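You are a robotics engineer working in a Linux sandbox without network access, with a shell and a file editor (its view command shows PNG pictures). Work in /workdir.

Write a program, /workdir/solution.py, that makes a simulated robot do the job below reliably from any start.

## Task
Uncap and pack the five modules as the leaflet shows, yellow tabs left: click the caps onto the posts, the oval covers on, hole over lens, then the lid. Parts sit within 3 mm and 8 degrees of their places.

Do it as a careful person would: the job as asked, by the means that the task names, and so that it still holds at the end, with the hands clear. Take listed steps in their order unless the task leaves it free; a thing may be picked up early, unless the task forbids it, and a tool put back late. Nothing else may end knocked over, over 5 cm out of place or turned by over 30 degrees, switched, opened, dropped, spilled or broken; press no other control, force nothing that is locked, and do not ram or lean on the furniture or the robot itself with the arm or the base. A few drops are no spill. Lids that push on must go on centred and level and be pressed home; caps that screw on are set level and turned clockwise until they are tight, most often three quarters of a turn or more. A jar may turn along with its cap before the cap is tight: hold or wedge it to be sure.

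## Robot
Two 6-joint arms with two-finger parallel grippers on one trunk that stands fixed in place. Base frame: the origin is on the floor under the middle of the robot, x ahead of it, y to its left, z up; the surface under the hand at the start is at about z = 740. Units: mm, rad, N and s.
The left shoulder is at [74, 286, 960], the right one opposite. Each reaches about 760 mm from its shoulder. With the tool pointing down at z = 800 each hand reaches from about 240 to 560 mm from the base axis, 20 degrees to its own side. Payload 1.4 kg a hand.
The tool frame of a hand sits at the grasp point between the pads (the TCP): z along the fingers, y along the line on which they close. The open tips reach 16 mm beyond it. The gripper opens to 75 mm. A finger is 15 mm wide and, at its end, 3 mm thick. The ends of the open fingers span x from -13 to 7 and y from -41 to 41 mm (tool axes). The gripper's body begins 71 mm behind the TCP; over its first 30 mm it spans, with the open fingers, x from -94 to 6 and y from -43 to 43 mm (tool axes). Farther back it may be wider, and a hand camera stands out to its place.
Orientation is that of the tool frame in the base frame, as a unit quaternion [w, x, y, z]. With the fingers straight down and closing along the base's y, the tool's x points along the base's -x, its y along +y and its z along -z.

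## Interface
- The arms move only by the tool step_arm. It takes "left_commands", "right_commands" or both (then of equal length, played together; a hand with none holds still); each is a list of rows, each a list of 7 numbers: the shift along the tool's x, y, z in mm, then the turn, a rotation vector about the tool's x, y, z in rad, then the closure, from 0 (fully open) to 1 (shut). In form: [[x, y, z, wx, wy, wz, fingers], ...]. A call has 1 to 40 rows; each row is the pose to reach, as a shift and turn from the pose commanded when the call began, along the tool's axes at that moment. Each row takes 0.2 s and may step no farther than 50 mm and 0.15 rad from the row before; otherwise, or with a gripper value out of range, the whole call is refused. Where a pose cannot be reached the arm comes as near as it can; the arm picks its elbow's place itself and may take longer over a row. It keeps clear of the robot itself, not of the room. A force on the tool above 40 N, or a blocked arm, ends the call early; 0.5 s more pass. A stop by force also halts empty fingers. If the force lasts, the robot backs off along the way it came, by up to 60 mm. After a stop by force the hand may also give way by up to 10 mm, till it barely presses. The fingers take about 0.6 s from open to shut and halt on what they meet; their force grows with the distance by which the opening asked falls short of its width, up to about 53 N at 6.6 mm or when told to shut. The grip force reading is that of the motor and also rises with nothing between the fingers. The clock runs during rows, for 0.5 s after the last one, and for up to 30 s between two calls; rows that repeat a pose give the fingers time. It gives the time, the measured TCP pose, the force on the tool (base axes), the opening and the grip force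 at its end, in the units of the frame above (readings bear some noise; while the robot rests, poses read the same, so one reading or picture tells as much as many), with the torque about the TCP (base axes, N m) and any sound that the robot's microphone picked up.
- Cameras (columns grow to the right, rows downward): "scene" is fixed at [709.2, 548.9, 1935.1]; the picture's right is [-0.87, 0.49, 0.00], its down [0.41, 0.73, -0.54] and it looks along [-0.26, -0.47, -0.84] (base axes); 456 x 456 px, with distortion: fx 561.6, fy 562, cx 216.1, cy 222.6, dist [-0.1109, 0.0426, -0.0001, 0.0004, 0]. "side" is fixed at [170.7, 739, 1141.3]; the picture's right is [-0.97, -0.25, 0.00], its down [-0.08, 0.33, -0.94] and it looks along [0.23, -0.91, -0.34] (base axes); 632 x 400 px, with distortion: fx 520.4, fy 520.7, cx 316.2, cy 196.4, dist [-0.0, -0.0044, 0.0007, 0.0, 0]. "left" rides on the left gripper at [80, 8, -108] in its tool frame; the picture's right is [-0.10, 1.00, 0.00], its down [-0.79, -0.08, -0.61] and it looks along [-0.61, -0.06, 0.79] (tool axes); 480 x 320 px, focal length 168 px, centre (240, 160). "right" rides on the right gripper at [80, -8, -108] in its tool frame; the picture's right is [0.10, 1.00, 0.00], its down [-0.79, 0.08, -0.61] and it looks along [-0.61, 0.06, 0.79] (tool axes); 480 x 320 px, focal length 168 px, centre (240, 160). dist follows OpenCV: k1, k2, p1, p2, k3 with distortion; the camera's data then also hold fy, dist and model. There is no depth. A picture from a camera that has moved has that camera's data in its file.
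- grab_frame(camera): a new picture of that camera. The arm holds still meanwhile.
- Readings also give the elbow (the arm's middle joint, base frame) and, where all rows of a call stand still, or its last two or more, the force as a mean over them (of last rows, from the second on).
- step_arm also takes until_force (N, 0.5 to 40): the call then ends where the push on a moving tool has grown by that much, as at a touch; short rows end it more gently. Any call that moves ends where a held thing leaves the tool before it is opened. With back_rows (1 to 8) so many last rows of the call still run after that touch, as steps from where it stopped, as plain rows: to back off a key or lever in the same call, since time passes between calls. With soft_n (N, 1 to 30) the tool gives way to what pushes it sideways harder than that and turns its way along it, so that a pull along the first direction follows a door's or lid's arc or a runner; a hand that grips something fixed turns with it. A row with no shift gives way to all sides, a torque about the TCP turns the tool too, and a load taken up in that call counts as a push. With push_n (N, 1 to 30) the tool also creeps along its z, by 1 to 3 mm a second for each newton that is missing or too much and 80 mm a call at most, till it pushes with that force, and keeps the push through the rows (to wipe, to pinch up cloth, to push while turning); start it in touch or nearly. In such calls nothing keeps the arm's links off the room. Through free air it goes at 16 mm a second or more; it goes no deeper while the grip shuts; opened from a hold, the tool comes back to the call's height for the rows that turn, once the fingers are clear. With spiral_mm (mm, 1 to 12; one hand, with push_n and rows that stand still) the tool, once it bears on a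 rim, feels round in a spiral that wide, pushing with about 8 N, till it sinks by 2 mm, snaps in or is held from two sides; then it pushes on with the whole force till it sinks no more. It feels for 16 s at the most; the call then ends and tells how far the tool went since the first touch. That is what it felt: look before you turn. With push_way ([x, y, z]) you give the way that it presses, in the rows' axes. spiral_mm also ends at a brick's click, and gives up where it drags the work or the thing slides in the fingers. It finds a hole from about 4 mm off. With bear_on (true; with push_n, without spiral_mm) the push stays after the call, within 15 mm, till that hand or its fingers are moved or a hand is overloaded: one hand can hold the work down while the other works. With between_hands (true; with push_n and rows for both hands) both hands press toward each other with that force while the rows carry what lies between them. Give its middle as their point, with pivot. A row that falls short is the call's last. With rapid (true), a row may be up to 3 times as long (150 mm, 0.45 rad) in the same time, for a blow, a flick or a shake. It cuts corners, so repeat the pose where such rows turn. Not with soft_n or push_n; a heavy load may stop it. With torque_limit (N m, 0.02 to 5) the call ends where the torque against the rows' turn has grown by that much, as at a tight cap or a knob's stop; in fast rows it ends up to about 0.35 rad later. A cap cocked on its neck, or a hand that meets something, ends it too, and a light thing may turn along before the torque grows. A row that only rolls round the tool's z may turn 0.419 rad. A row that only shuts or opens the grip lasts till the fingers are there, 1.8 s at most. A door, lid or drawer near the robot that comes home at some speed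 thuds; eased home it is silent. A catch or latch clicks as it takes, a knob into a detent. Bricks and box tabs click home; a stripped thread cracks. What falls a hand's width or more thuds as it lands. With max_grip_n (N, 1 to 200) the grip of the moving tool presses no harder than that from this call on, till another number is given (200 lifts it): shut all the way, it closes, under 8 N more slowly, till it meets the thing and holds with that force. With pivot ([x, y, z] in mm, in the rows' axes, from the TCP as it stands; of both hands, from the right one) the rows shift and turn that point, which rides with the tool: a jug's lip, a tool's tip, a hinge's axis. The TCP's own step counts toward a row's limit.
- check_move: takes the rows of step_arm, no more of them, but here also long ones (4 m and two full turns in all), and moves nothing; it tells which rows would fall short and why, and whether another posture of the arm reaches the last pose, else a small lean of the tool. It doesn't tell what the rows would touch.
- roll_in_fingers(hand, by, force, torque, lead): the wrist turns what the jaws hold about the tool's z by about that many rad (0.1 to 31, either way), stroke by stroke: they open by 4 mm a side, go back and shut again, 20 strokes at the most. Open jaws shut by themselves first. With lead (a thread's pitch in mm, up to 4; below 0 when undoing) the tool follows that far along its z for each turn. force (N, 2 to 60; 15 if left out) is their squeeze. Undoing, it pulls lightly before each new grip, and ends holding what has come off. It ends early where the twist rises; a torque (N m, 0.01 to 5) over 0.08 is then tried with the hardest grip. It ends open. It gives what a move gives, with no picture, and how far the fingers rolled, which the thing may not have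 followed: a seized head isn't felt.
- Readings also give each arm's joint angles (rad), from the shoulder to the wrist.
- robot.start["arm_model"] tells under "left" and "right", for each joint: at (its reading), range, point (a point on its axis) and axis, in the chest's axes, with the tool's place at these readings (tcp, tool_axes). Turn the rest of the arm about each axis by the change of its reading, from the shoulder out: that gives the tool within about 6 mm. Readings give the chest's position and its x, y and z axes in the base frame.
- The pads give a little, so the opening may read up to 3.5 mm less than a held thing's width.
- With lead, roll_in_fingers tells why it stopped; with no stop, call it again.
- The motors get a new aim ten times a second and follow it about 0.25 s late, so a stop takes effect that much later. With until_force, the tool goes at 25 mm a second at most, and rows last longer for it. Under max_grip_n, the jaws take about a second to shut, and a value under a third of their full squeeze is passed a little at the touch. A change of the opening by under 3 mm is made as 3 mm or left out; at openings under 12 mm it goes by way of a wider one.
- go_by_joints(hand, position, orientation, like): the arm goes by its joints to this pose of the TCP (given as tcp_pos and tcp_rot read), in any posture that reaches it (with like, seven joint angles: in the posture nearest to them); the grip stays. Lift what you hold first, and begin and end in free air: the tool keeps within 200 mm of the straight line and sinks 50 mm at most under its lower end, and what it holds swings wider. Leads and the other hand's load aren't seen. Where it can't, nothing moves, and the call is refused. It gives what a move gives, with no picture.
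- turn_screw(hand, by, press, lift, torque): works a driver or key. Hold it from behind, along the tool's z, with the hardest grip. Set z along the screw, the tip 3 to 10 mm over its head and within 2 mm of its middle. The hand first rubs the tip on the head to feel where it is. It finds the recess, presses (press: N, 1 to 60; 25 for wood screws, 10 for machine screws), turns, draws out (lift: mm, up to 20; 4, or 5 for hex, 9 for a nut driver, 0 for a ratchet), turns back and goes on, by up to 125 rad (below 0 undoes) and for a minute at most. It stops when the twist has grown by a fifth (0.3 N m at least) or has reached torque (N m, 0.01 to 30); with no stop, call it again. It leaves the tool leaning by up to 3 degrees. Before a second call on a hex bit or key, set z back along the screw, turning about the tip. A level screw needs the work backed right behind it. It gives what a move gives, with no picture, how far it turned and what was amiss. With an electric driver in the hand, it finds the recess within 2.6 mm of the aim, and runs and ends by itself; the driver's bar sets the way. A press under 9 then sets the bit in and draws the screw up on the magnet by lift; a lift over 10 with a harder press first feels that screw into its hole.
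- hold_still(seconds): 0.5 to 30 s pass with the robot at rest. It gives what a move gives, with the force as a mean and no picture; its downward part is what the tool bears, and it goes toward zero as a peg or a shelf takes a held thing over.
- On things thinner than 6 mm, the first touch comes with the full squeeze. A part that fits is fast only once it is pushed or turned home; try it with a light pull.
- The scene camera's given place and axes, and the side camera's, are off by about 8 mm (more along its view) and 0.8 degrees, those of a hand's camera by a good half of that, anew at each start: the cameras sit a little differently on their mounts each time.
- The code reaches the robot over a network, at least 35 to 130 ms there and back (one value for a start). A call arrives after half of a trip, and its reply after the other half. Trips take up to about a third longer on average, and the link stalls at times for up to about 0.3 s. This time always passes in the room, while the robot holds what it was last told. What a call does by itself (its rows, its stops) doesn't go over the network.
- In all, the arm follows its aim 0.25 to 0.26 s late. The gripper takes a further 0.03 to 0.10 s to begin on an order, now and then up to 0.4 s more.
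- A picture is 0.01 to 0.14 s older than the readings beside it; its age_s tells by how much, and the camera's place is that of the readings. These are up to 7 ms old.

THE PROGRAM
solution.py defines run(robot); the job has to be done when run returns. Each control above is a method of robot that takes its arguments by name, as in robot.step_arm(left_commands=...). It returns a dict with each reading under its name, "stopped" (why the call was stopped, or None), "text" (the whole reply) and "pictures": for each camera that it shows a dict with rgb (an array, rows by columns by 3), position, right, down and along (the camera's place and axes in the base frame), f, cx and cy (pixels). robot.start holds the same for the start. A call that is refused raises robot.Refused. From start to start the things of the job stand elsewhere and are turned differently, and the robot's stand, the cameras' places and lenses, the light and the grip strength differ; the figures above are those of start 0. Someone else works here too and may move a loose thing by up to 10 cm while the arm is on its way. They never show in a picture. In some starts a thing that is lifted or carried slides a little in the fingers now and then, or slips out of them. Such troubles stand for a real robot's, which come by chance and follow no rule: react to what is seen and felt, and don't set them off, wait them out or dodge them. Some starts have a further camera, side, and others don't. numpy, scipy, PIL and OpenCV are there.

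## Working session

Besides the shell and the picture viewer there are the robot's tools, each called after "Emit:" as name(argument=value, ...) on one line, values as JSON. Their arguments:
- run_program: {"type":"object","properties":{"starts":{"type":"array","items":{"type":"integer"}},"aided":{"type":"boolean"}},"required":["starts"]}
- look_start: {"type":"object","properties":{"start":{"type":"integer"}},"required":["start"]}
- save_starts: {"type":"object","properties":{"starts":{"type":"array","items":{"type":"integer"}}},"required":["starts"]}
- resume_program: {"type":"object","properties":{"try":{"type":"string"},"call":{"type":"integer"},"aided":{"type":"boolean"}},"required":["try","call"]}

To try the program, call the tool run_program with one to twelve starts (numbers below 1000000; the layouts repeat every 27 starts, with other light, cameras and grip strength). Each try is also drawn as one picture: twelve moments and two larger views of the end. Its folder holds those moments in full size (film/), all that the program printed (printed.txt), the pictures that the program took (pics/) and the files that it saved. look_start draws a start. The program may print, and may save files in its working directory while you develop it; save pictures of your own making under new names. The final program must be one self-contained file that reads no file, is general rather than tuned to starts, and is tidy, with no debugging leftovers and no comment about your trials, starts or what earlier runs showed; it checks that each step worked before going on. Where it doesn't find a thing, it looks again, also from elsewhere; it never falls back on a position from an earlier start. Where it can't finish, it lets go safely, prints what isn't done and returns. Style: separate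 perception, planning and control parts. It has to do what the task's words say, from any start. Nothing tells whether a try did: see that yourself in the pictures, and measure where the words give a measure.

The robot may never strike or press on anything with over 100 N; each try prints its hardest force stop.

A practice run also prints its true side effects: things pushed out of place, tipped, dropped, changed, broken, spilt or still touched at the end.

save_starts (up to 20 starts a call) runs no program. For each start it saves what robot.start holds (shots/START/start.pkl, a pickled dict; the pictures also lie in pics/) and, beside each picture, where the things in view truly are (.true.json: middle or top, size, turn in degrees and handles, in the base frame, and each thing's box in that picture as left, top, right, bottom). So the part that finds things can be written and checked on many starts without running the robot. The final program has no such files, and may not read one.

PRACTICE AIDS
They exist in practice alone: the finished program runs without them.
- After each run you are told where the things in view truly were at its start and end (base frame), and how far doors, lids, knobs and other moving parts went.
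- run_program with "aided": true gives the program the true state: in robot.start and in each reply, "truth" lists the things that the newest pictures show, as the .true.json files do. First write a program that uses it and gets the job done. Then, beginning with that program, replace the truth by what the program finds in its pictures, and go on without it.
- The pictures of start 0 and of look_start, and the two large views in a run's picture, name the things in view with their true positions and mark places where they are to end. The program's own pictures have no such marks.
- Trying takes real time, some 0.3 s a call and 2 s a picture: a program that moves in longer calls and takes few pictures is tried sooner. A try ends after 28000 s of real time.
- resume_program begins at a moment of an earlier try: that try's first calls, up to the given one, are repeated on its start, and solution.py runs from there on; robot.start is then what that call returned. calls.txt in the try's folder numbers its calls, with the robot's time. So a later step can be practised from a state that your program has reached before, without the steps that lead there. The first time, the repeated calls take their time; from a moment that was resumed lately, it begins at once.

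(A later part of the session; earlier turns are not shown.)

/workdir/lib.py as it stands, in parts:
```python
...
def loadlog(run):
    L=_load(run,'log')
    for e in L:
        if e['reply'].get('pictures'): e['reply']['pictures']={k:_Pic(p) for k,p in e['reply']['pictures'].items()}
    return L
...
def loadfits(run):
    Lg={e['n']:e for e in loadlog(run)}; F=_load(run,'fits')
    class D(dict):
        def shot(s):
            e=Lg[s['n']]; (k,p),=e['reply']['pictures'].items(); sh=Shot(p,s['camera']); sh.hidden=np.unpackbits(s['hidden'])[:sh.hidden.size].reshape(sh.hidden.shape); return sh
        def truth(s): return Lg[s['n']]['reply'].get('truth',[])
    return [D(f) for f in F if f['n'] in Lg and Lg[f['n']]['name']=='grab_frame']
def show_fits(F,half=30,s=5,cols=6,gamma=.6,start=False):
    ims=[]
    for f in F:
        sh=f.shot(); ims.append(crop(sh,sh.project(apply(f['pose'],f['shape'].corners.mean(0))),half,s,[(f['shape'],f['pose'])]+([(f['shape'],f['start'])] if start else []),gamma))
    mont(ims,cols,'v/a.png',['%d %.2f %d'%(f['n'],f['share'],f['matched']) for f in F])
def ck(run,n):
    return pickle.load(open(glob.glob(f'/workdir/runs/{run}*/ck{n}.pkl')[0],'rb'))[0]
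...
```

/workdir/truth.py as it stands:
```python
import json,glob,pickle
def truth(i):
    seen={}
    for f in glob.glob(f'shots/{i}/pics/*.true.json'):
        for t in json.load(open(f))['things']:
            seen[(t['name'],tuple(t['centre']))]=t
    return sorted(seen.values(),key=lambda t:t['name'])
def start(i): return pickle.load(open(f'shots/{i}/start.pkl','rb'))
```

```bash
cd /workdir && cat src/f_arm.py
```

```text
# ======================================================================================
# Control: the arms, their calibration and their friction
# ======================================================================================

class Calibration:
    """A Kalman filter for the plate's pose and for what parts an arm's readings from the truth."""

    OFFSET, SAG, PLAY, FLANGE, DRIFT, BASE = (slice(6 * k, 6 * k + 6) for k in range(6))
    MEAN = 1e-3 * np.array([[0, 0, 0, 0, 0, 0], [0, 7, 3, 25, 45, 0], [3.2, 1.6, 0.4, 1.4, 1.7, 1.4],
                            [0, 0, 500, 0, -2, -1], [0, 0, 0, 0, 0, 0], [0, 0, 0, 0, -14, 0]]).ravel()
    SPREAD = 1e-3 * np.array([[12, 20, 20, 70, 60, 60], [0.1, 4, 3, 8, 14, 0.1], [0.6, 0.5, 0.3, 0.3, 0.4, 0.3],
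                              [500, 400, 600, 3, 3, 3], [0.8, 0.8, 1.0, 1.7, 1.7, 1.2], [4e3, 4e3, 3e3, 2, 3, 0.1]]).ravel()
    OUTLIER = 14.0

    def __init__(self):
        self.start_over(np.eye(4))

    def part(self, side):
        first = 3 + len(self.MEAN) * (side == "right")
        return slice(first, first + len(self.MEAN))

    def plate(self, state=None):
        state = self.state if state is None else state
        zero = np.zeros(state.shape[:-1])
        return pose(np.stack([state[..., 0], state[..., 1], zero + TABLE_Z], -1),
                    rotation(np.stack([zero, zero, state[..., 2]], -1)))

    def start_over(self, plate):
        self.state = np.r_[plate[:2, 3], yaw_of(plate), self.MEAN, self.MEAN]
        self.covariance = np.diag(np.r_[30, 30, 0.03, self.SPREAD, self.SPREAD] ** 2)

    def fix_plate(self):
        """Take the plate's pose as exact from now on."""
        self.covariance = self.covariance - self.covariance[:, :3] @ np.linalg.solve(self.covariance[:3, :3], self.covariance[:3])
        self.covariance[:3], self.covariance[:, :3] = 0.0, 0.0

    def forget_drift(self, side, keep):
        index = np.arange(len(self.state))[self.part(side)][self.DRIFT]
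        self.state[index] *= keep
        self.covariance[index] *= keep
        self.covariance[:, index] *= keep
        self.covariance[index, index] += (1 - keep ** 2) * self.SPREAD[self.DRIFT] ** 2

    def update(self, predict, seen, information):
        """Take in a relative pose that was seen; predict gives that pose for an array of states."""
        noise = np.linalg.inv(information + np.diag([1e-4] * 3 + [1.0] * 3))
        noise += np.diag([0.08, 0.08, 0.08, 4e-4, 4e-4, 4e-4]) ** 2
        steps = np.sqrt(np.abs(np.diag(self.covariance))) * 1e-2 + 1e-7
        state = self.state
        for _ in range(3):
            errors = pose_step(inverse(seen) @ predict(np.vstack([state, state + np.diag(steps)])))
            jacobian = ((errors[1:] - errors[0]) / steps[:, None]).T
            surprise = errors[0] + jacobian @ (self.state - state)
            doubt = np.linalg.inv(jacobian @ self.covariance @ jacobian.T + noise)
            gain = self.covariance @ jacobian.T @ doubt
            state = self.state - gain @ surprise
        distance = np.sqrt(surprise @ doubt @ surprise)
        if distance < self.OUTLIER:
            self.state = state
            self.covariance = self.covariance - gain @ jacobian @ self.covariance
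            self.covariance = (self.covariance + self.covariance.T) / 2
        return distance


class Link:
    """The calls to the robot, with the newest readings."""

    def __init__(self, robot):
        self.robot, self.reading, self.arms = robot, robot.start, []
        self.clicks = 0     # how often something was heard to snap on, less how often to pop off

    def call(self, name, **arguments):
        try:
            reply = getattr(self.robot, name)(**arguments)
        except self.robot.Refused as refusal:
            raise Trouble(f"the robot refused {name}: {refusal}") from None
        heard = str(reply.get("heard"))
        self.clicks += heard.count("snap") + heard.count("click") - heard.count("pop")
        if "left_tcp_pos" in reply:
            self.reading = reply
            for arm in self.arms:
                arm.read(reply)
        return reply

    def picture(self, camera):
        return self.call("grab_frame", camera=camera)["pictures"][camera]


class Arm:
    """One arm, moved by true poses of its tool: it makes up for friction, play and offsets."""

    OPEN = 75.0
    MIDDLE = np.array([0.0, 0.45, 1.6, 1.09, np.pi / 2, 0.0])
    STIFFNESS = np.array([80e3, 80e3, 80e3, 10e3, 10e3, 10e3])      # N mm per rad
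    LAG = {1: np.array([8, 23, 14, 22, 17, 12]) * 1e-3, -1: np.array([7, 30, 18, 22, 17, 15]) * 1e-3}   # by sense of turning
    BLOCKED = 0.135                                                 # the lead at which the robot takes a joint to be blocked
    GIVE = 1.2                                                      # how far the readings run on at a light touch
    SCATTER = np.array([1.5, 2, 2, 5, 4, 4]) * 1e-3                 # by how much a joint misses its mark

    def __init__(self, link, side, calibration):
        self.link, self.side, self.calibration = link, side, calibration
        self.chain = Chain(link.reading, side)
        self.q, self.slack = self.chain.home.copy(), np.zeros(6)
        self.lag = dict(self.LAG)
        self.closure, self.mount = 0.0, None
        self.load, self.load_pose = None, None
        self.read(link.reading)
        self.aim_q = self.q.copy()
        link.arms.append(self)

    # ---- where the arm is

    def read(self, reply):
        w, x, y, z = reply[self.side + "_tcp_rot"]
        self.read_pose = pose(reply[self.side + "_tcp_pos"], Rotation.from_quat([x, y, z, w]).as_matrix())
        q = np.array(reply[self.side + "_joint angles"])[Chain.JOINTS]
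        tool, jacobian = self.chain.jacobian(q)
        shift = jacobian[:3]
        q = q + shift.T @ np.linalg.solve(shift @ shift.T + 4e4 * np.eye(3), self.read_pose[:3, 3] - tool[:3, 3])
        self.take_up_slack(q)
        self.width = reply[self.side + "_gripper_width"]
        self.force = np.array(reply[self.side + "_force"])

    def take_up_slack(self, q):
        play = np.maximum(self.parameters()[Calibration.PLAY], 2e-4)
        self.slack = np.clip(self.slack + (q - self.q) / play, -1, 1)
        self.q = q

    def parameters(self, state=None):
        return (self.calibration.state if state is None else state)[..., self.calibration.part(self.side)]

    def burden(self, q):
        """The lever of the hand's weight about each joint, in units of 300 mm."""
        tool, points, axes = self.chain.frames(q)
        return -np.cross(axes, apply(tool, np.array([[-44.0, 0.0, -130.0]])) - points)[..., 2] / 300

    def joint_error(self, q, slack, parameters):
        return (parameters[..., Calibration.OFFSET] + parameters[..., Calibration.DRIFT]
                + parameters[..., Calibration.SAG] * self.burden(q) - parameters[..., Calibration.PLAY] * slack)

    def tool_at(self, q, slack, state=None):
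        parameters = self.parameters(state)
        tool = self.chain.forward(q + self.joint_error(q, slack, parameters))
        return self.footing(parameters) @ tool @ step_pose(parameters[..., Calibration.FLANGE])

    def footing(self, parameters):
        """How the arm's foot has to stand, given that the TCP reads nearly true in the middle posture."""
        true = self.chain.forward(self.MIDDLE + self.joint_error(self.MIDDLE, 0.0, parameters))
        return pose(self.chain.forward(self.MIDDLE)[:3, 3]) @ step_pose(parameters[..., Calibration.BASE]) @ pose(-true[..., :3, 3])

    @property
    def tool(self):
        return self.tool_at(self.q, self.slack)

    @property
    def from_below(self):
        return self.load is not None and self.load_pose[2, 2] > 0 and self.load.kind is MODULE

    def joints_for(self, goal):
        """The readings at which the tool truly is at the goal, without play, and the miss."""
        parameters = self.parameters()
        goal = inverse(self.footing(parameters)) @ goal @ inverse(step_pose(parameters[Calibration.FLANGE]))
        q, miss = self.chain.solve(goal)
        return q - self.joint_error(q, 0.0, parameters), miss

    def rough_joints(self, goals):
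        parameters = self.parameters()
        q, short = self.chain.posture(inverse(self.footing(parameters)) @ goals)
        return q - parameters[Calibration.OFFSET], short

    def station(self, first_joint, radius, height):
        """A tool pose with the fingers down, straight ahead of the first joint at this angle."""
        bearing = -self.chain.mirror * first_joint
        return pose([*(self.chain.base[:2] + radius * np.array([np.cos(bearing), np.sin(bearing)])), height], tool_axes(bearing))

    def force_lead(self, force, point):
        """How far the joints' commands have to be ahead to push with this force at this point."""
        tool, points, axes = self.chain.frames(self.q)
        return np.cross(axes, apply(tool @ inverse(self.tool), point) - points) @ force / self.STIFFNESS

    def hulls(self):
        """Convex bodies that hold the whole arm."""
        hand = gripper_hulls(self.width) + [box_corners((-90, -45, -215), (5, 45, -100)), box_corners((0, -22, -134), (104, 22, -102))]
        joints, cube = self.chain.frames(self.q)[1], box_corners((-45,) * 3, (45,) * 3)
        return [apply(self.tool, hull) for hull in hand] + [np.vstack([a + cube, b + cube]) for a, b in zip(joints[:4], joints[1:5])]

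    def look(self):
        shot = Shot(self.link.picture(self.side), self.tool @ self.mount)
        return shot.masked([apply(self.tool, hull) for hull in gripper_hulls(self.width)])

    def learn_from_plate(self, shot, fit):
        def predict(states):
            return inverse(self.tool_at(self.q, self.slack, states) @ self.mount) @ self.calibration.plate(states)

        distance = self.calibration.update(predict, inverse(shot.camera) @ fit.pose, fit.information)
        shot.camera = self.tool @ self.mount
        return distance

    # ---- moving

    def rows(self, aims):
        steps = pose_step(inverse(self.chain.forward(self.aim_q)) @ self.chain.forward(aims))
        return [[*map(float, step), float(self.closure)] for step in steps]

    def send(self, aims, **options):
        """Command these joint angles, a row each."""
        aims = np.clip(np.atleast_2d(aims), self.chain.low + 0.002, self.chain.high - 0.002)
        before = self.tool
        for first in range(0, len(aims), 16):
            part = aims[first:first + 16] if len(aims) - first > 22 else aims[first:]
            reply = self.link.call("step_arm", **{self.side + "_commands": self.rows(part)}, **options)
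            self.aim_q = part[-1]
            if "out of reach" in reply["text"]:
                reply = {**reply, "stopped": reply["stopped"] or "out of reach"}
            for arm in self.link.arms if reply["stopped"] else ():
                arm.regain_command()
            if reply["stopped"] or len(part) != 16:
                break
        if np.abs(self.aim_q - self.q)[:3].max() > 0.11 and np.linalg.norm(self.force) < 9:     # the robot aims elsewhere
            self.regain_command()
        keep = np.exp(-np.linalg.norm((self.tool - before)[:3] @ [100, 0, 0, 1]) / 120)    # what was learnt of one spot fades
        self.calibration.forget_drift(self.side, keep)
        self.lag = {sense: usual + keep * (self.lag[sense] - usual) for sense, usual in self.LAG.items()}
        return reply

    def regain_command(self):
        """After a stop it is unknown what either arm's joints are told: give them a whole pose, here or near by."""
        self.aim_q = self.q.copy()
        for shift in ([0, 0, 0], [10, 0, 10], [25, 0, 25], [50, 0, 50]):
            frame = shifted(self.chain.forward(self.q), shift)
            x, y, z, w = Rotation.from_matrix(frame[:3, :3]).as_quat()
            with contextlib.suppress(Trouble):
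                self.link.call("go_by_joints", hand=self.side, position=frame[:3, 3].tolist(), orientation=[w, x, y, z])
                self.aim_q = self.chain.solve(frame)[0]
                break

    def friction(self, q):
        """Each joint's friction as a share of its usual one: that of the shoulder grows with its burden."""
        return np.where(np.arange(6) == 1, np.clip(0.12 + 0.77 * self.burden(q), 0.5, 1.4), 1.0)

    def lead(self, q, direction, ahead):
        """How far the command has to be ahead of each joint to move it, or may stay ahead without moving it."""
        forth, back = self.friction(q) * [self.lag[1], -self.lag[-1]]
        return np.select([direction > 0, direction < 0], [forth, back], np.clip(ahead, 0.7 * back, 0.7 * forth))

    def follow(self, path, rest=2, **options):
        """Move through postures given without play, leading each joint by its friction."""
        play = self.parameters()[Calibration.PLAY]
        here, ahead, slack, aims = self.q - play * self.slack, self.aim_q - self.q, self.slack, []
        for q in path:
            moving = np.abs(q - here) > 0.0012
            direction = np.sign(q - here) * moving
            here, slack = np.where(moving, q, here), np.where(moving, direction, slack)
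            ahead = self.lead(q, direction, ahead)
            aims.append(here + play * slack + ahead)
        reply = self.send(self.spaced(aims + aims[-1:] * rest), **options)
        self.slack = np.where(np.abs(path - path[-1]).max(0) > 0.02, slack, self.slack)
        return reply

    def spaced(self, aims):
        """The same way with rows added where a step would be too long."""
        result, last = [], self.aim_q
        for aim in aims:
            step = pose_step(inverse(self.chain.forward(last)) @ self.chain.forward(aim))
            count = int(max(np.linalg.norm(step[:3]) / 44, np.linalg.norm(step[3:]) / 0.135, np.abs(aim - last).max() / 0.135)) + 1
            result += [last + (aim - last) * (k + 1) / count for k in range(count)]
            last = aim
        return np.array(result)

    def move(self, goal, speed=150.0, rest=2, **options):
        """Take the tool along a straight line, easing in at the end."""
        step = pose_step(inverse(self.tool) @ goal)
        seconds = max(np.linalg.norm(step[:3]) / speed, np.linalg.norm(step[3:]) / 0.5)
        count = int(np.ceil(1.3 * seconds / 0.2))
        share = 1 - (1 - np.arange(1, count + 1) / count) ** 1.4
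        frames = between(self.tool, goal, share)
        return self.follow(self.joints_for(frames)[0], rest, **options)

    def settle(self, goal, tolerance=0.7, tries=8, weight=(1, 1, 0.7, 20, 20, 15)):
        """Nudge the joints until the tool is at the goal; true if it was there already."""
        subsets, weight = grid(*[[0, 1]] * 6), np.array(weight)
        for attempt in range(tries):
            tool = self.tool
            error = weight * np.r_[goal[:3, 3] - tool[:3, 3], rotation_vector(goal[:3, :3] @ tool[:3, :3].T)]
            if np.linalg.norm(error) < tolerance * (1.25 if attempt == 0 else 1):
                return attempt == 0
            columns = (weight[:, None] * self.chain.jacobian(self.q)[1]) * subsets[:, None, :]
            rows = np.swapaxes(columns, 1, 2)
            changes = np.linalg.solve(rows @ columns + 25.0 * np.eye(6), (rows @ error)[..., None])
            left = ((columns @ changes)[..., 0] - error) ** 2
            jitter = (columns * self.SCATTER * 0.6) ** 2
            cost = left.sum(1) + jitter.sum((1, 2))
            change = changes[1 + cost[1:].argmin(), :, 0]
            self.nudge(change)
        return False

    def nudge(self, change, learn=True):
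        direction = np.sign(change)
        play = self.parameters()[Calibration.PLAY]
        before, ahead = self.q, self.aim_q - self.q
        travel = change + play * (direction - self.slack) * (direction != 0)
        lead = self.lead(before, direction, ahead)
        lead = lead * np.where(direction != 0, np.clip(ahead / np.where(lead, lead, 1), 1, 1.4), 1)
        self.send(self.spaced([before + travel + lead] * 2))
        moved = learn & ((self.q - before) * direction > 0.001)
        for sense in (1, -1):
            felt = np.clip(sense * (self.aim_q - self.q) / self.friction(self.q), 0.5 * self.LAG[sense], 1.5 * self.LAG[sense])
            self.lag[sense] = self.lag[sense] + 0.3 * (moved & (direction == sense)) * (felt - self.lag[sense])

    def sweep(self, point):
        """How a point that rides with the tool moves with each of the first three joints."""
        _, points, axes = self.chain.frames(self.q)
        return np.cross(axes, apply(self.chain.forward(self.q), point) - points)[:3].T

    def downward(self, point):
        """The way that this point of the tool goes for each millimetre that the second joint lowers it."""
        way = self.sweep(point)[:, 1]
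        return way / -way[2]

    def aim_dip(self, point, mouth, gap, leeway, tries=6):
        """Nudge the arm until a dip takes this point of the tool through the mouth; true if it was so already."""
        for attempt in range(tries):
            sweep, down = self.sweep(point), self.downward(point)
            away = mouth[:3, 3] - apply(self.tool, point)
            miss = np.linalg.norm((away + away[2] * down) @ mouth[:3, :2] / leeway)
            if miss < (1.4 if attempt == 0 else 1) and abs(away[2] + gap) < 2.2:
                return attempt == 0
            change = np.linalg.solve(sweep, away - gap * down)
            worth = np.abs(change) * np.linalg.norm(sweep, axis=0) > [0.6 * min(leeway), 1.8, 0.6 * min(leeway)]
            self.nudge(np.r_[change * worth, 0, 0, 0])
        return False

    def dip(self, point, height):
        """Lower a point of the tool to this height by the second joint alone: the others' friction cannot lead it astray."""
        self.nudge(np.eye(6)[1] * (height - apply(self.tool, point)[2]) / self.sweep(point)[2, 1], learn=False)

    def set_width(self, width, **options):
        self.closure = float(np.clip(1 - width / self.OPEN, 0, 1))
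        return self.send([self.aim_q] * 2, **options)
```

```bash
cd /workdir && cat > x9.py <<'E'
from lib import *
import sys
L=loadlog(sys.argv[1]); a,b=int(sys.argv[2]),int(sys.argv[3]); side=sys.argv[4]
for e in L:
    if a<=e['n']<=b and e['name']!='grab_frame':
        A=e['arms'][side]; r=e['reply']
        rows=e['args'].get(side+'_commands')
        print(e['n'],e['name'][:4],len(rows or []),'last',np.round(rows[-1][:3],1) if rows else '', 'q',np.round(A['q'],3),'aim-q',np.round((A['aim']-A['q'])*1e3).astype(int),'F',np.round(r[side+'_force']).astype(int),A['tool'][:3,3].round(1),(r['stopped'] or '')[:30])
j=ck(sys.argv[1],int(sys.argv[5])); arm=getattr(j,side); print(arm.chain.low,arm.chain.high)
E
python x9.py 056_start602 395 432 left 419
```

```text
396 step 21 last [-132.7  -47.4   76.1] q [ 0.38  1.09  0.87  0.83  1.31 -0.66] aim-q [  93 -626 1169 -605  444 1062] F [1 0 1] [567.6  84.8 802.3] 
398 step 6 last [-2.3 10.4  6. ] q [ 0.38  1.12  0.86  0.81  1.32 -0.67] aim-q [ -4  -6  28  -9 -16  -5] F [-7  3  1] [569.8  84.  791.3] 
400 step 3 last [  4.7 -19.9  -3.2] q [ 0.44  1.19  0.69  0.95  1.48 -0.56] aim-q [ -63  -38  138 -155 -148 -112] F [-9  4  0] [564.6  79.2 795.7] 
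401 step 2 last [9.6 5.4 4.7] q [ 0.43  1.26  0.58  1.02  1.48 -0.54] aim-q [ 12 -30  78 -31  14  -3] F [-7  2  1] [565.1  82.2 787.9] 
402 step 2 last [-3.  -3.1  0.2] q [ 0.42  1.28  0.53  1.08  1.47 -0.54] aim-q [-4 22  2  7 20 17] F [-6  4  0] [561.6  84.7 788.8] 
403 step 2 last [ 3.4 -2.3  6.5] q [ 0.42  1.33  0.42  1.14  1.47 -0.53] aim-q [ -8   8  27  -3 -19  -1] F [-3  2  2] [562.8  83.8 788.5] 
404 step 2 last [-1.1  1.3  3.6] q [ 0.42  1.34  0.41  1.14  1.47 -0.53] aim-q [ -4  32   5  11 -10  16] F [-5  3  4] [563.2  83.9 788.3] 
405 step 2 last [ 4.3 -1.5  7.1] q [ 0.42  1.35  0.39  1.15  1.47 -0.53] aim-q [ -3  38   0   4 -10  11] F [ 1 -1  4] [563.8  84.1 787. ] 
406 step 2 last [-1.7 -8.7  5.6] q [ 0.43  1.35  0.4   1.15  1.47 -0.53] aim-q [ -9  53  -6   8 -12   9] F [-1  2  7] [562.4  84.  785.4] 
407 step 2 last [2.9 0.3 3.7] q [ 0.43  1.35  0.41  1.14  1.47 -0.53] aim-q [  8  66 -13  12 -10  11] F [-1  1  9] [561.8  84.3 783.7] 
408 step 2 last [-0.8  0.7 -1.7] q [ 0.43  1.35  0.4   1.14  1.47 -0.53] aim-q [  6  72  -9  10 -10   9] F [-6  3  6] [562.5  84.  784.5] 
409 step 2 last [ 0.5 -0.2  0.8] q [ 0.43  1.35  0.4   1.15  1.47 -0.53] aim-q [  5  67  -6   8 -10  11] F [0 1 9] [563.   83.8 785.3] 
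411 step 8 last [ 15.  -12.5 -28.9] q [ 0.43  1.34  0.43  1.2   1.45 -0.66] aim-q [  4  84 -35 -42  11 142] F [ 7 -2  3] [551.3  90.5 784.1] 
413 step 11 last [3.5 2.3 0.6] q [ 0.43  1.37  0.39  1.3   1.46 -0.65] aim-q [  2   4   0   7 -33 -17] F [-4  2  0] [531.1  99.7 780. ] 
415 step 16 last [-4.3  3.9  7.8] q [ 0.43  1.38  0.43  1.27  1.47 -0.64] aim-q [  4   2 -37  33   0   8] F [ 6 -2  2] [527.6 101.2 768.6] 
417 step 17 last [ 2.7 -1.6  0.2] q [ 0.43  1.38  0.42  1.27  1.47 -0.64] aim-q [  3  11 -29  -7  -1   8] F [-3  2  0] [528.  100.8 767.9] 
419 step 18 last [ 1.4 -1.6  0.1] q [ 0.44  1.37  0.43  1.27  1.48 -0.64] aim-q [  2  25 -34  11  -1   8] F [-4  2  1] [529.5  99.9 771.5] 
420 step 2 last [-12.    4.9 -36.7] q [ 0.44  1.32  0.45  1.28  1.48 -0.64] aim-q [  5  75 -57   6   4   9] F [ 4 -1 -1] [529.9  99.7 789.9] 
422 step 5 last [ 18.7 -11.2  22.6] q [ 0.44  1.33  0.43  1.31  1.48 -0.64] aim-q [  5 -25 -10 -30   6   9] F [-6  3  0] [525.6 101.6 791.1] 
424 step 16 last [ 5.3 -4.1 40.9] q [ 0.44  1.4   0.39  1.32  1.49 -0.64] aim-q [  3 -33   9  20  -3   7] F [-1  2  7] [522.2 103.4 766.3] 
426 step 19 last [ -9.5   3.4 -27.9] q [ 0.44  1.4   0.39  1.33  1.49 -0.64] aim-q [  4  56  -1 -33 -28   7] F [ 5 -2  4] [519.6 105.2 766.6] stopped in row 9 (left hand): 
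427 go_b 0 last  q [ 0.44  1.39  0.39  1.32  1.49 -0.64] aim-q [ 0  9  0  4 -1  0] F [-1  0  0] [521.5 104.6 770.8] 
428 go_b 0 last  q [ 0.44  1.39  0.39  1.32  1.49 -0.64] aim-q [ 0  8  2  4 -1  0] F [ 0 -1  1] [521.8 104.5 771.1] 
429 step 7 last [ 21.8 -17.7 -15.5] q [ 0.44  1.38  0.34  1.45  1.49 -0.64] aim-q [  -1   19   51 -120   -2    2] F [-4  1  1] [507.2 111.2 791.4] 
430 step 5 last [ 11.7  -9.9 -12.6] q [ 0.44  1.39  0.4   1.46  1.49 -0.64] aim-q [ 1 -9 -6  2 -2  2] F [ 2  0 -2] [492.6 117.9 779. ] 
431 step 16 last [-18.7 -52.3 -35.8] q [ 0.56  0.85  1.22  1.09  1.45 -1.2 ] aim-q [-118  508 -824  442   42  562] F [ 6 -3 -1] [446.9  92.8 826.1] 
432 step 11 last [ -1.5 -61.8  13. ] q [ 0.62  0.56  1.74  0.81  1.44 -1.52] aim-q [ -58  249 -509  253    3  298] F [ 4 -2  0] [390.   99.7 818.5] 
[-2.58 -1.54  0.39 -1.54  0.03 -2.06] [3.02 2.06 3.05 1.54 3.11 2.06]
```

```bash
cd /workdir && cat > x10.py <<'E'
from lib import *
import sys
L=loadlog(sys.argv[1]); a,b=int(sys.argv[2]),int(sys.argv[3]); name=sys.argv[4]; near=np.array(eval(sys.argv[5])); rad=float(sys.argv[6]) if len(sys.argv)>6 else 60
last=None
for e in L:
    if a<=e['n']<=b:
        T=[t for t in e['reply'].get('truth',[]) or [] if t['name'].startswith(name) and np.linalg.norm(np.array(t['centre'])[:2]-near)<rad]
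        s=[(np.array(t['centre'],int).tolist(),t['yaw'],t.get('tilt')) for t in T]
        if s and s!=last: print(e['n'],s); last=s
E
python x10.py 056_start602 392 430 round "[560,85]" 40; python x10.py 056_start602 392 500 blister "[480,80]"; python - <<'E'
from lib import *
F=[f for f in loadfits('056_start602') if 395<=f['n']<=412 and f['by']=='refine']
show_fits(F,half=45,s=4,cols=3)
E
```

```text
396 [([569, 79, 792], -139.0, 3)]
398 [([572, 79, 780], -140.0, 3)]
400 [([565, 76, 784], -135.0, 9)]
401 [([566, 80, 776], -134.0, 8)]
402 [([561, 83, 777], -134.0, 8)]
403 [([561, 83, 777], -133.0, 8)]
405 [([561, 83, 776], -134.0, 3)]
406 [([561, 84, 775], -136.0, 4)]
411 [([552, 89, 774], -149.0, 7)]
413 [([528, 99, 768], -148.0, 2)]
415 [([525, 101, 756], -148.0, 2)]
417 [([525, 100, 756], -148.0, 2)]
419 [([528, 99, 761], -149.0, 1)]
420 [([528, 99, 778], -149.0, 1)]
422 [([524, 101, 780], -149.0, 1)]
392 [([495, 79, 756], 90.0, 0)]
413 [([494, 80, 756], 90.0, 0)]
415 [([486, 80, 759], 90.0, 11)]
417 [([484, 81, 759], 90.0, 12)]
419 [([480, 80, 760], 90.0, 14)]
424 [([452, 80, 752], 90.0, 25)]
430 [([449, 80, 752], 90.0, 23)]
436 [([450, 80, 752], 90.0, 23)]
438 [([452, 78, 753], 88.0, 26)]
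439 [([450, 79, 752], 90.0, 23)]
```

View /workdir/v/a.png

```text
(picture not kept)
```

```bash
cd /workdir && sed -n '/^class Chain/,$p' src/a_geometry.py; sed -n '/^class Thing/,/^class Scene/p' src/d_scene.py
```

```text
class Chain:
    """The kinematics of one arm; all methods take one posture or an array of them."""

    JOINTS = [0, 1, 3, 4, 5, 6]
    SHOULDER = (20.0, 40.9)                     # from the foot: outward and up
    UPPER, FORE, KNUCKLE = 264.0, 252.26, 73.9  # lengths of the links
    STRAIGHT = 0.2401                           # the reading of a straight elbow
    WRIST = (-44.05, 0.0, -166.4)               # where the last two axes cross, in the tool frame

    def __init__(self, start, side):
        model = start["arm_model"][side]
        chest = pose(start["chest position"], nearest_rotation(np.transpose(start["chest axes"])))
        self.home = np.array(model["at"])[self.JOINTS]
        self.low, self.high = np.array(model["range"])[self.JOINTS].T
        self.low[2] = self.STRAIGHT + 0.15
        self.points = apply(chest, np.array(model["point"])[self.JOINTS])
        axes = np.array(model["axis"])[self.JOINTS] @ chest[:3, :3].T
        self.axes = axes / np.linalg.norm(axes, axis=1, keepdims=True)
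        self.tool = chest @ pose(model["tcp"], nearest_rotation(np.transpose(model["tool_axes"])))
        self.base = self.points[0]
        self.mirror = 1 if side == "left" else -1

    def frames(self, q):
        """The tool's pose, and the joints' points and axes."""
        turns = rotation((np.asarray(q, float) - self.home)[..., None] * self.axes)
        links = pose(self.points - (turns @ self.points[..., None])[..., 0], turns)
        moved, points, axes = links[..., 0, :, :], [], []
        for j in range(6):
            if j:
                moved = moved @ links[..., j, :, :]
            points.append(moved[..., :3, :3] @ self.points[j] + moved[..., :3, 3])
            axes.append(moved[..., :3, :3] @ self.axes[j])
        return moved @ self.tool, np.stack(points, -2), np.stack(axes, -2)

    def forward(self, q):
        return self.frames(q)[0]

    def jacobian(self, q):
        tool, points, axes = self.frames(q)
        sweep = np.cross(axes, tool[..., None, :3, 3] - points)
        return tool, np.swapaxes(np.concatenate([sweep, axes], -1), -1, -2)

    def posture(self, goal):
        """Joint angles for the goal in closed form, and by how much the arm is too short."""
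        wrist = apply(goal, [self.WRIST])[..., 0, :] - self.base
        azimuth = np.arctan2(wrist[..., 1], wrist[..., 0])
        axes = rotation(-azimuth[..., None] * UP) @ goal[..., :3, :3]
        pitch = np.arctan2(axes[..., 0, 2], axes[..., 2, 2]) % (2 * np.pi)
        sway = np.arcsin(np.clip(axes[..., 1, 2], -1, 1))
        out = np.hypot(wrist[..., 0], wrist[..., 1]) - self.SHOULDER[0] - self.KNUCKLE * np.sin(pitch)
        up = wrist[..., 2] - self.SHOULDER[1] - self.KNUCKLE * np.cos(pitch)
        stretch = np.hypot(out, up)
        bend = np.arccos(np.clip((stretch ** 2 - self.UPPER ** 2 - self.FORE ** 2) / (2 * self.UPPER * self.FORE), -1, 1))
        lift = np.arctan2(out, up) - np.arctan2(self.FORE * np.sin(bend), self.UPPER + self.FORE * np.cos(bend))
        elbow = bend + self.STRAIGHT
        unrolled = rotation((pitch - np.pi)[..., None] * [0, 1, 0]) @ rotation(sway[..., None] * [1, 0, 0]) @ FINGERS_DOWN
        rolled = np.swapaxes(unrolled, -1, -2) @ axes
        roll = np.arctan2(-rolled[..., 1, 0], rolled[..., 0, 0])
        q = np.stack([-self.mirror * azimuth, lift, elbow, pitch - lift - elbow,
                      np.pi / 2 + self.mirror * sway, self.mirror * roll], -1)
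        return q, np.maximum(stretch - self.UPPER - self.FORE, 0)

    def solve(self, goal):
        """Exact joint angles for the goal, and by how much the arm is too short."""
        q, short = self.posture(goal)
        scale = np.array([1, 1, 1, 200, 200, 200.0])
        for _ in range(2):
            tool, jacobian = self.jacobian(q)
            turn = rotation_vector(goal[..., :3, :3] @ np.swapaxes(tool[..., :3, :3], -1, -2))
            error = np.concatenate([goal[..., :3, 3] - tool[..., :3, 3], turn], -1) * scale
            weighted = np.swapaxes(jacobian * scale[:, None], -1, -2)
            normal = weighted @ np.swapaxes(weighted, -1, -2) + 25.0 * np.eye(6)
            q = q + np.linalg.solve(normal, weighted @ error[..., None])[..., 0] * (short == 0)[..., None]
        return q, short

    def margin(self, q):
        """How far the posture is from the joints' stops and from a straight elbow."""
        return np.minimum(q - self.low, self.high - q).min(-1)
class Thing:
    """A part of the job, with its pose and the covariance of that pose."""

    def __init__(self, kind, frame, score=1.0):
        self.kind, self.pose, self.seat = kind, frame, None
        self.kinds, self.score = (kind,), score             # what it may yet turn out to be, and how well it showed
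        self.front = 0.0                                    # the evidence that it faces as the pose has it
        self.home = False                                   # whether it is known to be fast in its seat
        self.failures = self.presses = 0
        self.propped = kind.long and frame[2, 3] > TABLE_Z + 2
        self.doubt()

    def doubt(self, spread=None):
        spread = spread if spread is not None else PROPPED if self.propped else LOOSE
        self.covariance = np.diag(np.square(spread)) if np.ndim(spread) == 1 else spread
        self.seen_from = None

    @property
    def place(self):
        return self.pose[:3, 3]

    @property
    def level(self):
        """Its pose without the slight tilt that stems from errors of sight."""
        return self.pose if self.propped and self.seat is None else flat_pose(*self.place, yaw_of(self.pose))

    @property
    def hull(self):
        return apply(self.pose, self.kind.shape.corners)

    @property
    def footing(self):
        """The height of the highest side of its foot."""
        return self.place[2] + np.max(np.abs(self.pose[2, :2]) * self.kind.size[:2])

    @property
    def block(self):
        half_x, half_y, radius = self.kind.size if self.seat is None else self.kind.waist
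        block = Block(self.pose, half_x, half_y, self.kind.height, radius)
        if self.kind is BLISTER:
            return Hollowed(block, [Block(self.pose @ frame, POCKET_HALF, POCKET_HALF, 40, 8.2) for frame in POCKETS])
        return block

    def refine(self, shot, reach=0.0, turns=(0.0,), shape=None, enough=0.6):
        """Take in one more shot; false if the thing does not show where it should."""
        shape = shape or (self.kind.shape if self.seat is None else self.kind.seated)
        start = self.pose
        if reach:
            start = search_near([shot], shape, start, reach, turns, limit=0.1 if self.kind is LID else 0.4)[1]
        if self.kind is LID and reach > 10:
            start = slide_lid(shot, start)
        expected = self.pose @ flat_pose(0, 0, 0, yaw_of(inverse(self.pose) @ start))
        spin = np.kron(np.eye(2), expected[:3, :3].T @ self.pose[:3, :3])
        drift = 0.3 + 0.008 * np.linalg.norm(shot.eye - self.seen_from) if self.seen_from is not None else 0.0
        covariance = spin @ self.covariance @ spin.T + np.diag(np.square([drift, drift, drift, 1e-3, 1e-3, 4e-3]))
        fit = fit_shape(shot, shape, start, covariance, expected, (3, 2, 1.5), 2.5 if self.kind is LID else 5.0)
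        if fit.share < enough - 0.1 * (self.kind in TOPPLED) or fit.matched < 8:
            return False
        if not self.kind.period:
            fit.pose = fit.pose @ flat_pose(0, 0, 0, -yaw_of(inverse(expected) @ fit.pose))
        self.pose, self.seen_from = fit.pose, shot.eye
        self.covariance = np.linalg.inv(np.linalg.inv(covariance) + fit.information)
        return True

    def shows_seated(self, shot):
        """Whether the thing shows in its seat, fully down and facing the right way; its pose is brought up to date."""
        if self.kind is MODULE:
            frame = track_tab(shot, self.pose)
            frame = None if frame is None else turn_about_tab(shot, frame)
            if frame is None or np.linalg.norm((frame - self.pose)[:3, 3]) > 6:
                return False
            self.pose = frame
            return True
        height = self.place[2]
        self.doubt(SEATED)
        if not self.refine(shot, 2, span(12 * DEG, 6 * DEG) if self.kind is COVER else [0]):
            return False
        if self.kind is BLISTER:
            if self.footing > height + 2.0:
                return False
            self.pose = flat_pose(*self.place[:2], height, yaw_of(self.pose))
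            self.doubt(SEATED * [1, 1, 0.03, 0.03, 0.03, 1])
            self.refine(shot)
        return self.kind is not COVER or ring_evidence(shot, self.pose) > -0.05

    def find_front(self, shot, least=0.0):
        """Turn the pose of a module or a cover if the thing proves to face another way."""
        turn = tab_turn(shot, self.pose) if self.kind is MODULE else None
        if turn is not None:
            self.front = 1.0
        elif self.kind is COVER:
            self.front += ring_evidence(shot, self.pose)
            turn, self.front = np.pi * (self.front < 0), abs(self.front)
        if turn is not None and abs(turn) > least:
            spin = np.kron(np.eye(2), rotation(turn * UP))
            self.pose, self.covariance = self.pose @ flat_pose(0, 0, 0, turn), spin.T @ self.covariance @ spin


class Scene:
```

```bash
cd /workdir && grep -v 'plate \|cal \|mount\|hovering\|arrived\|settled\|in hand\|survey\|^$' runs/056_start587/dev.txt | sed -n '/plan lid/,$p' | head -120 | cut -c1-150
```

```text
  plan lid right cost 0.1 final True lean 8 askew -0 open 60.8 [395.26  30.18 755.49]
    1466 recognise lid [ 263.8 -224.6  740.5] yaw 99  
    1468 sight lid [ 264.5 -224.3  740.8] yaw 99  
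    1470 sight lid [ 264.5 -224.4  741. ] yaw 99  
    closed 48.9 expected 49.1
    1474 held lid [ 264.3 -224.6  762.1] yaw 99  
  deliver lid 0 cost 0.0 True
    gauge 0.0 0.273 0.200 0.48
    gauged [-0.32 -0.12  1.11  0.05  0.25  0.12]
    hovers [ 0.15 -0.13  8.05 -0.02 -0.16  0.03]
checkpoint 1489 cpu 287
   # 1490 step_arm None ['heard: snap']
    1494 inspect True 757.6 lid [396.1  33.3 756. ] yaw 89  
checkpoint 1494 cpu 287
    push 6 [-0.8  0.9  8.9] [394.13  30.03 792.9 ] 0.0
    push 10 [-1.9  1.1 14.4] [393.41  29.81 792.06] 0.0
    push 15 [ 0.1 -0.4 20.1] [393.03  30.03 791.42] 0.0
    push 19 [-1.7  0.2 22.8] [392.74  30.06 790.83] 0.0
checkpoint 1506 cpu 287
    push 3 [-1.6  0.6  6.6] [394.98  29.71 793.32] 0.0
    push 6 [ 0.6 -1.  12.6] [394.68  29.61 793.06] 0.0
    push 3 [-2.4 -2.1 12.4] [394.35  30.83 792.78] 0.0
    push 6 [-0.4 -7.5 13.8] [394.55  32.77 792.59] 0.0
    push 7 [-1.1 -0.4 14.5] [394.92  30.47 792.2 ] 0.0
    push 14 [-2.6  6.  12.1] [394.02  27.52 792.19] 0.0
    push 4 [-1.2  1.6 12.2] [394.09  27.45 792.19] 0.0
    push 8 [-1.  -0.8 11. ] [394.27  28.58 792.3 ] 0.0
    push 4 [-1.   0.3 13.4] [394.22  28.63 792.25] 0.0
    push 7 [ 1.1 -3.  17.8] [393.79  29.06 791.88] 0.0
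    push 10 [ 0.2 -1.3 20.4] [393.6   29.25 791.35] 0.0
    push 13 [-1.8 -0.8 21.6] [392.78  30.07 790.46] 0.0
checkpoint 1523 cpu 288
    push 3 [ 1.4 -2.8 10.4] [395.6   29.78 793.33] 0.0
    push 6 [-0.1 -2.  11.6] [395.45  29.93 792.82] 0.0
    push 3 [-1.1 -0.5 13.3] [395.46  29.09 792.69] 0.0
    push 6 [-2.7  3.5 12.5] [394.89  28.07 792.53] 0.0
    push 7 [ 0.  -2.4 11.4] [395.55  29.38 792.62] 0.0
    push 14 [-0.6 -8.2 13.3] [394.48  34.39 792.01] 0.0
    push 4 [-3.1 -2.9 12. ] [394.88  33.93 792.37] 0.0
    push 8 [-0.4 -1.7 12.8] [395.42  31.7  792.01] 0.0
    push 4 [-0.6 -0.3 14.1] [395.14  31.49 791.89] 0.0
    push 7 [ 0.5 -1.8 18.7] [394.86  31.78 791.58] 0.0
    push 10 [-1.3 -1.7 21.3] [394.32  31.9  791.11] 0.0
    push 13 [-0.5 -0.6 24.6] [393.2   32.96 790.  ] 0.0
TROUBLE the lid does not click home
checkpoint 1540 cpu 288
  plan lid left cost 0.1 final True lean 8 askew 0 open 60.8 [395.26  30.18 755.49]
    1542 recognise lid [395.3  30.5 755.4] yaw 89  
    1544 sight lid [392.9  30.5 756.7] yaw 90  
    1546 sight lid [393.2  30.5 756.9] yaw 90  
    closed 48.9 expected 48.8
    1550 held lid [392.9  32.7 779.4] yaw 90  
  deliver lid 0 cost 0.0 True
    gauge -0.5 0.123 0.105 0.42
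    gauged [-0.58 -0.17  0.56  0.08 -0.08 -0.  ]
    hovers [-0.12  0.21  9.07  0.18  0.12 -0.2 ]
checkpoint 1558 cpu 292
    1563 inspect True 758.9 lid [395.4  27.  757. ] yaw 90  
checkpoint 1563 cpu 293
    push 6 [-0.7 -0.1  9.3] [393.6   31.37 792.97] 0.0
    push 10 [-1.4 -0.1 14.3] [393.29  31.32 792.34] 0.0
    push 15 [-0.8 -1.5 20.4] [392.75  31.45 791.55] 0.0
    push 19 [-1.6  0.6 23.1] [392.32  31.49 791.06] 0.0
checkpoint 1573 cpu 293
    push 3 [-1.5 -0.2  6.3] [394.48  30.85 793.14] 0.0
    push 6 [-2.1  0.5 10.8] [394.31  30.96 792.73] 0.0
    push 3 [-0.5 -2.8 12.5] [394.32  31.75 792.66] 0.0
    push 6 [ 0.8 -6.  11.4] [394.2   33.69 792.68] 0.0
    push 7 [-2.9  1.5 11. ] [394.4   31.52 792.47] 0.0
    push 14 [-2.5  7.7 10.4] [393.64  27.75 792.42] 0.0
    push 4 [-0.7  2.3 10.2] [393.78  27.88 792.47] 0.0
    push 8 [-2.1  0.9  9.4] [393.66  29.73 792.72] 0.0
    push 4 [-0.7  0.4 13.5] [393.4   29.99 792.48] 0.0
    push 7 [-0.5  0.3 16.1] [393.26  30.18 791.94] 0.0
    push 10 [-0.3 -0.2 19.2] [393.17  30.26 791.68] 0.0
    push 13 [-1.9  0.1 22.2] [392.87  30.26 791.17] 0.0
checkpoint 1590 cpu 293
    push 3 [-1.2 -1.3  7.7] [395.55  30.05 793.5 ] 0.0
    push 6 [ 0.2 -2.8 11.3] [395.42  30.18 792.87] 0.0
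    push 3 [-2.8  2.7 12.4] [395.09  29.16 792.74] 0.0
    push 6 [-2.   3.1 11.3] [394.96  28.15 792.51] 0.0
    push 7 [-1.3 -0.5 10.4] [395.54  29.55 792.81] 0.0
    push 14 [-1.1 -8.6 10.4] [394.99  34.34 792.9 ] 0.0
    push 4 [-0.8 -5.  11.5] [395.16  34.17 792.78] 0.0
    push 8 [-1.8 -1.2 10.7] [395.95  32.18 792.64] 0.0
    push 4 [ 0.5 -3.3 16.9] [395.59  32.07 792.19] 0.0
    push 7 [-1.3 -0.3 18.6] [395.45  32.19 791.74] 0.0
    push 10 [-1.3 -1.  21.3] [394.91  32.32 791.36] 0.0
    push 13 [-1.7 -1.6 23.6] [393.59  33.62 790.13] 0.0
TROUBLE the lid does not click home
checkpoint 1607 cpu 294
  plan lid left cost 0.1 final True lean 8 askew 0 open 60.8 [395.26  30.18 755.49]
    1609 recognise lid [395.   30.5 755.3] yaw 89  
    1611 sight lid [393.7  30.6 757.1] yaw 90  
    1613 sight lid [393.9  31.  758. ] yaw 89  
    closed 48.7 expected 49.0
    1617 held lid [392.8  32.7 780.4] yaw 90  
  deliver lid 0 cost 0.0 True
    gauge -0.5 0.120 0.101 0.41
    gauged [-0.62 -0.04  0.31 -0.03 -0.17 -0.06]
    hovers [ 0.09  0.02  9.02  0.19 -0.06 -0.16]
checkpoint 1652 cpu 298
    1657 inspect True 758.3 lid [394.9  26.7 757.5] yaw 90  
checkpoint 1657 cpu 298
    push 6 [-0.3  1.7  9.2] [393.82  31.32 792.92] 0.0
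    push 10 [-0.1  0.1 14.9] [393.25  31.12 792.1 ] 0.0
    push 15 [-1.5  0.  19.4] [392.98  31.26 791.52] 0.0
    push 19 [-1.8  1.1 23. ] [392.16  31.94 790.56] 0.0
checkpoint 1667 cpu 299
    push 3 [-2.4  0.7  7.6] [395.35  30.2  793.26] 0.0
    push 6 [-1.   1.7  9.9] [395.06  30.25 792.9 ] 0.0
    push 3 [-0.7 -1.9 11.2] [394.89  31.41 792.64] 0.0
    push 6 [-1.4 -5.8 12.2] [395.19  33.63 792.81] 0.0
    push 7 [-3.1  1.3 11.7] [395.67  31.15 792.44] 0.0
    push 14 [-0.9  5.9 13. ] [394.72  28.33 792.07] 0.0
    push 4 [-3.   3.2 10.9] [394.89  28.15 792.21] 0.0
    push 8 [-1.   0.1 10.5] [395.05  29.1  792.36] 0.0
    push 4 [-0.4 -1.1 14.1] [394.89  29.25 792.1 ] 0.0
    push 7 [-1.1  0.4 18. ] [394.66  29.49 791.87] 0.0
    push 10 [-0.1 -0.9 18.8] [394.46  29.69 791.35] 0.0
```

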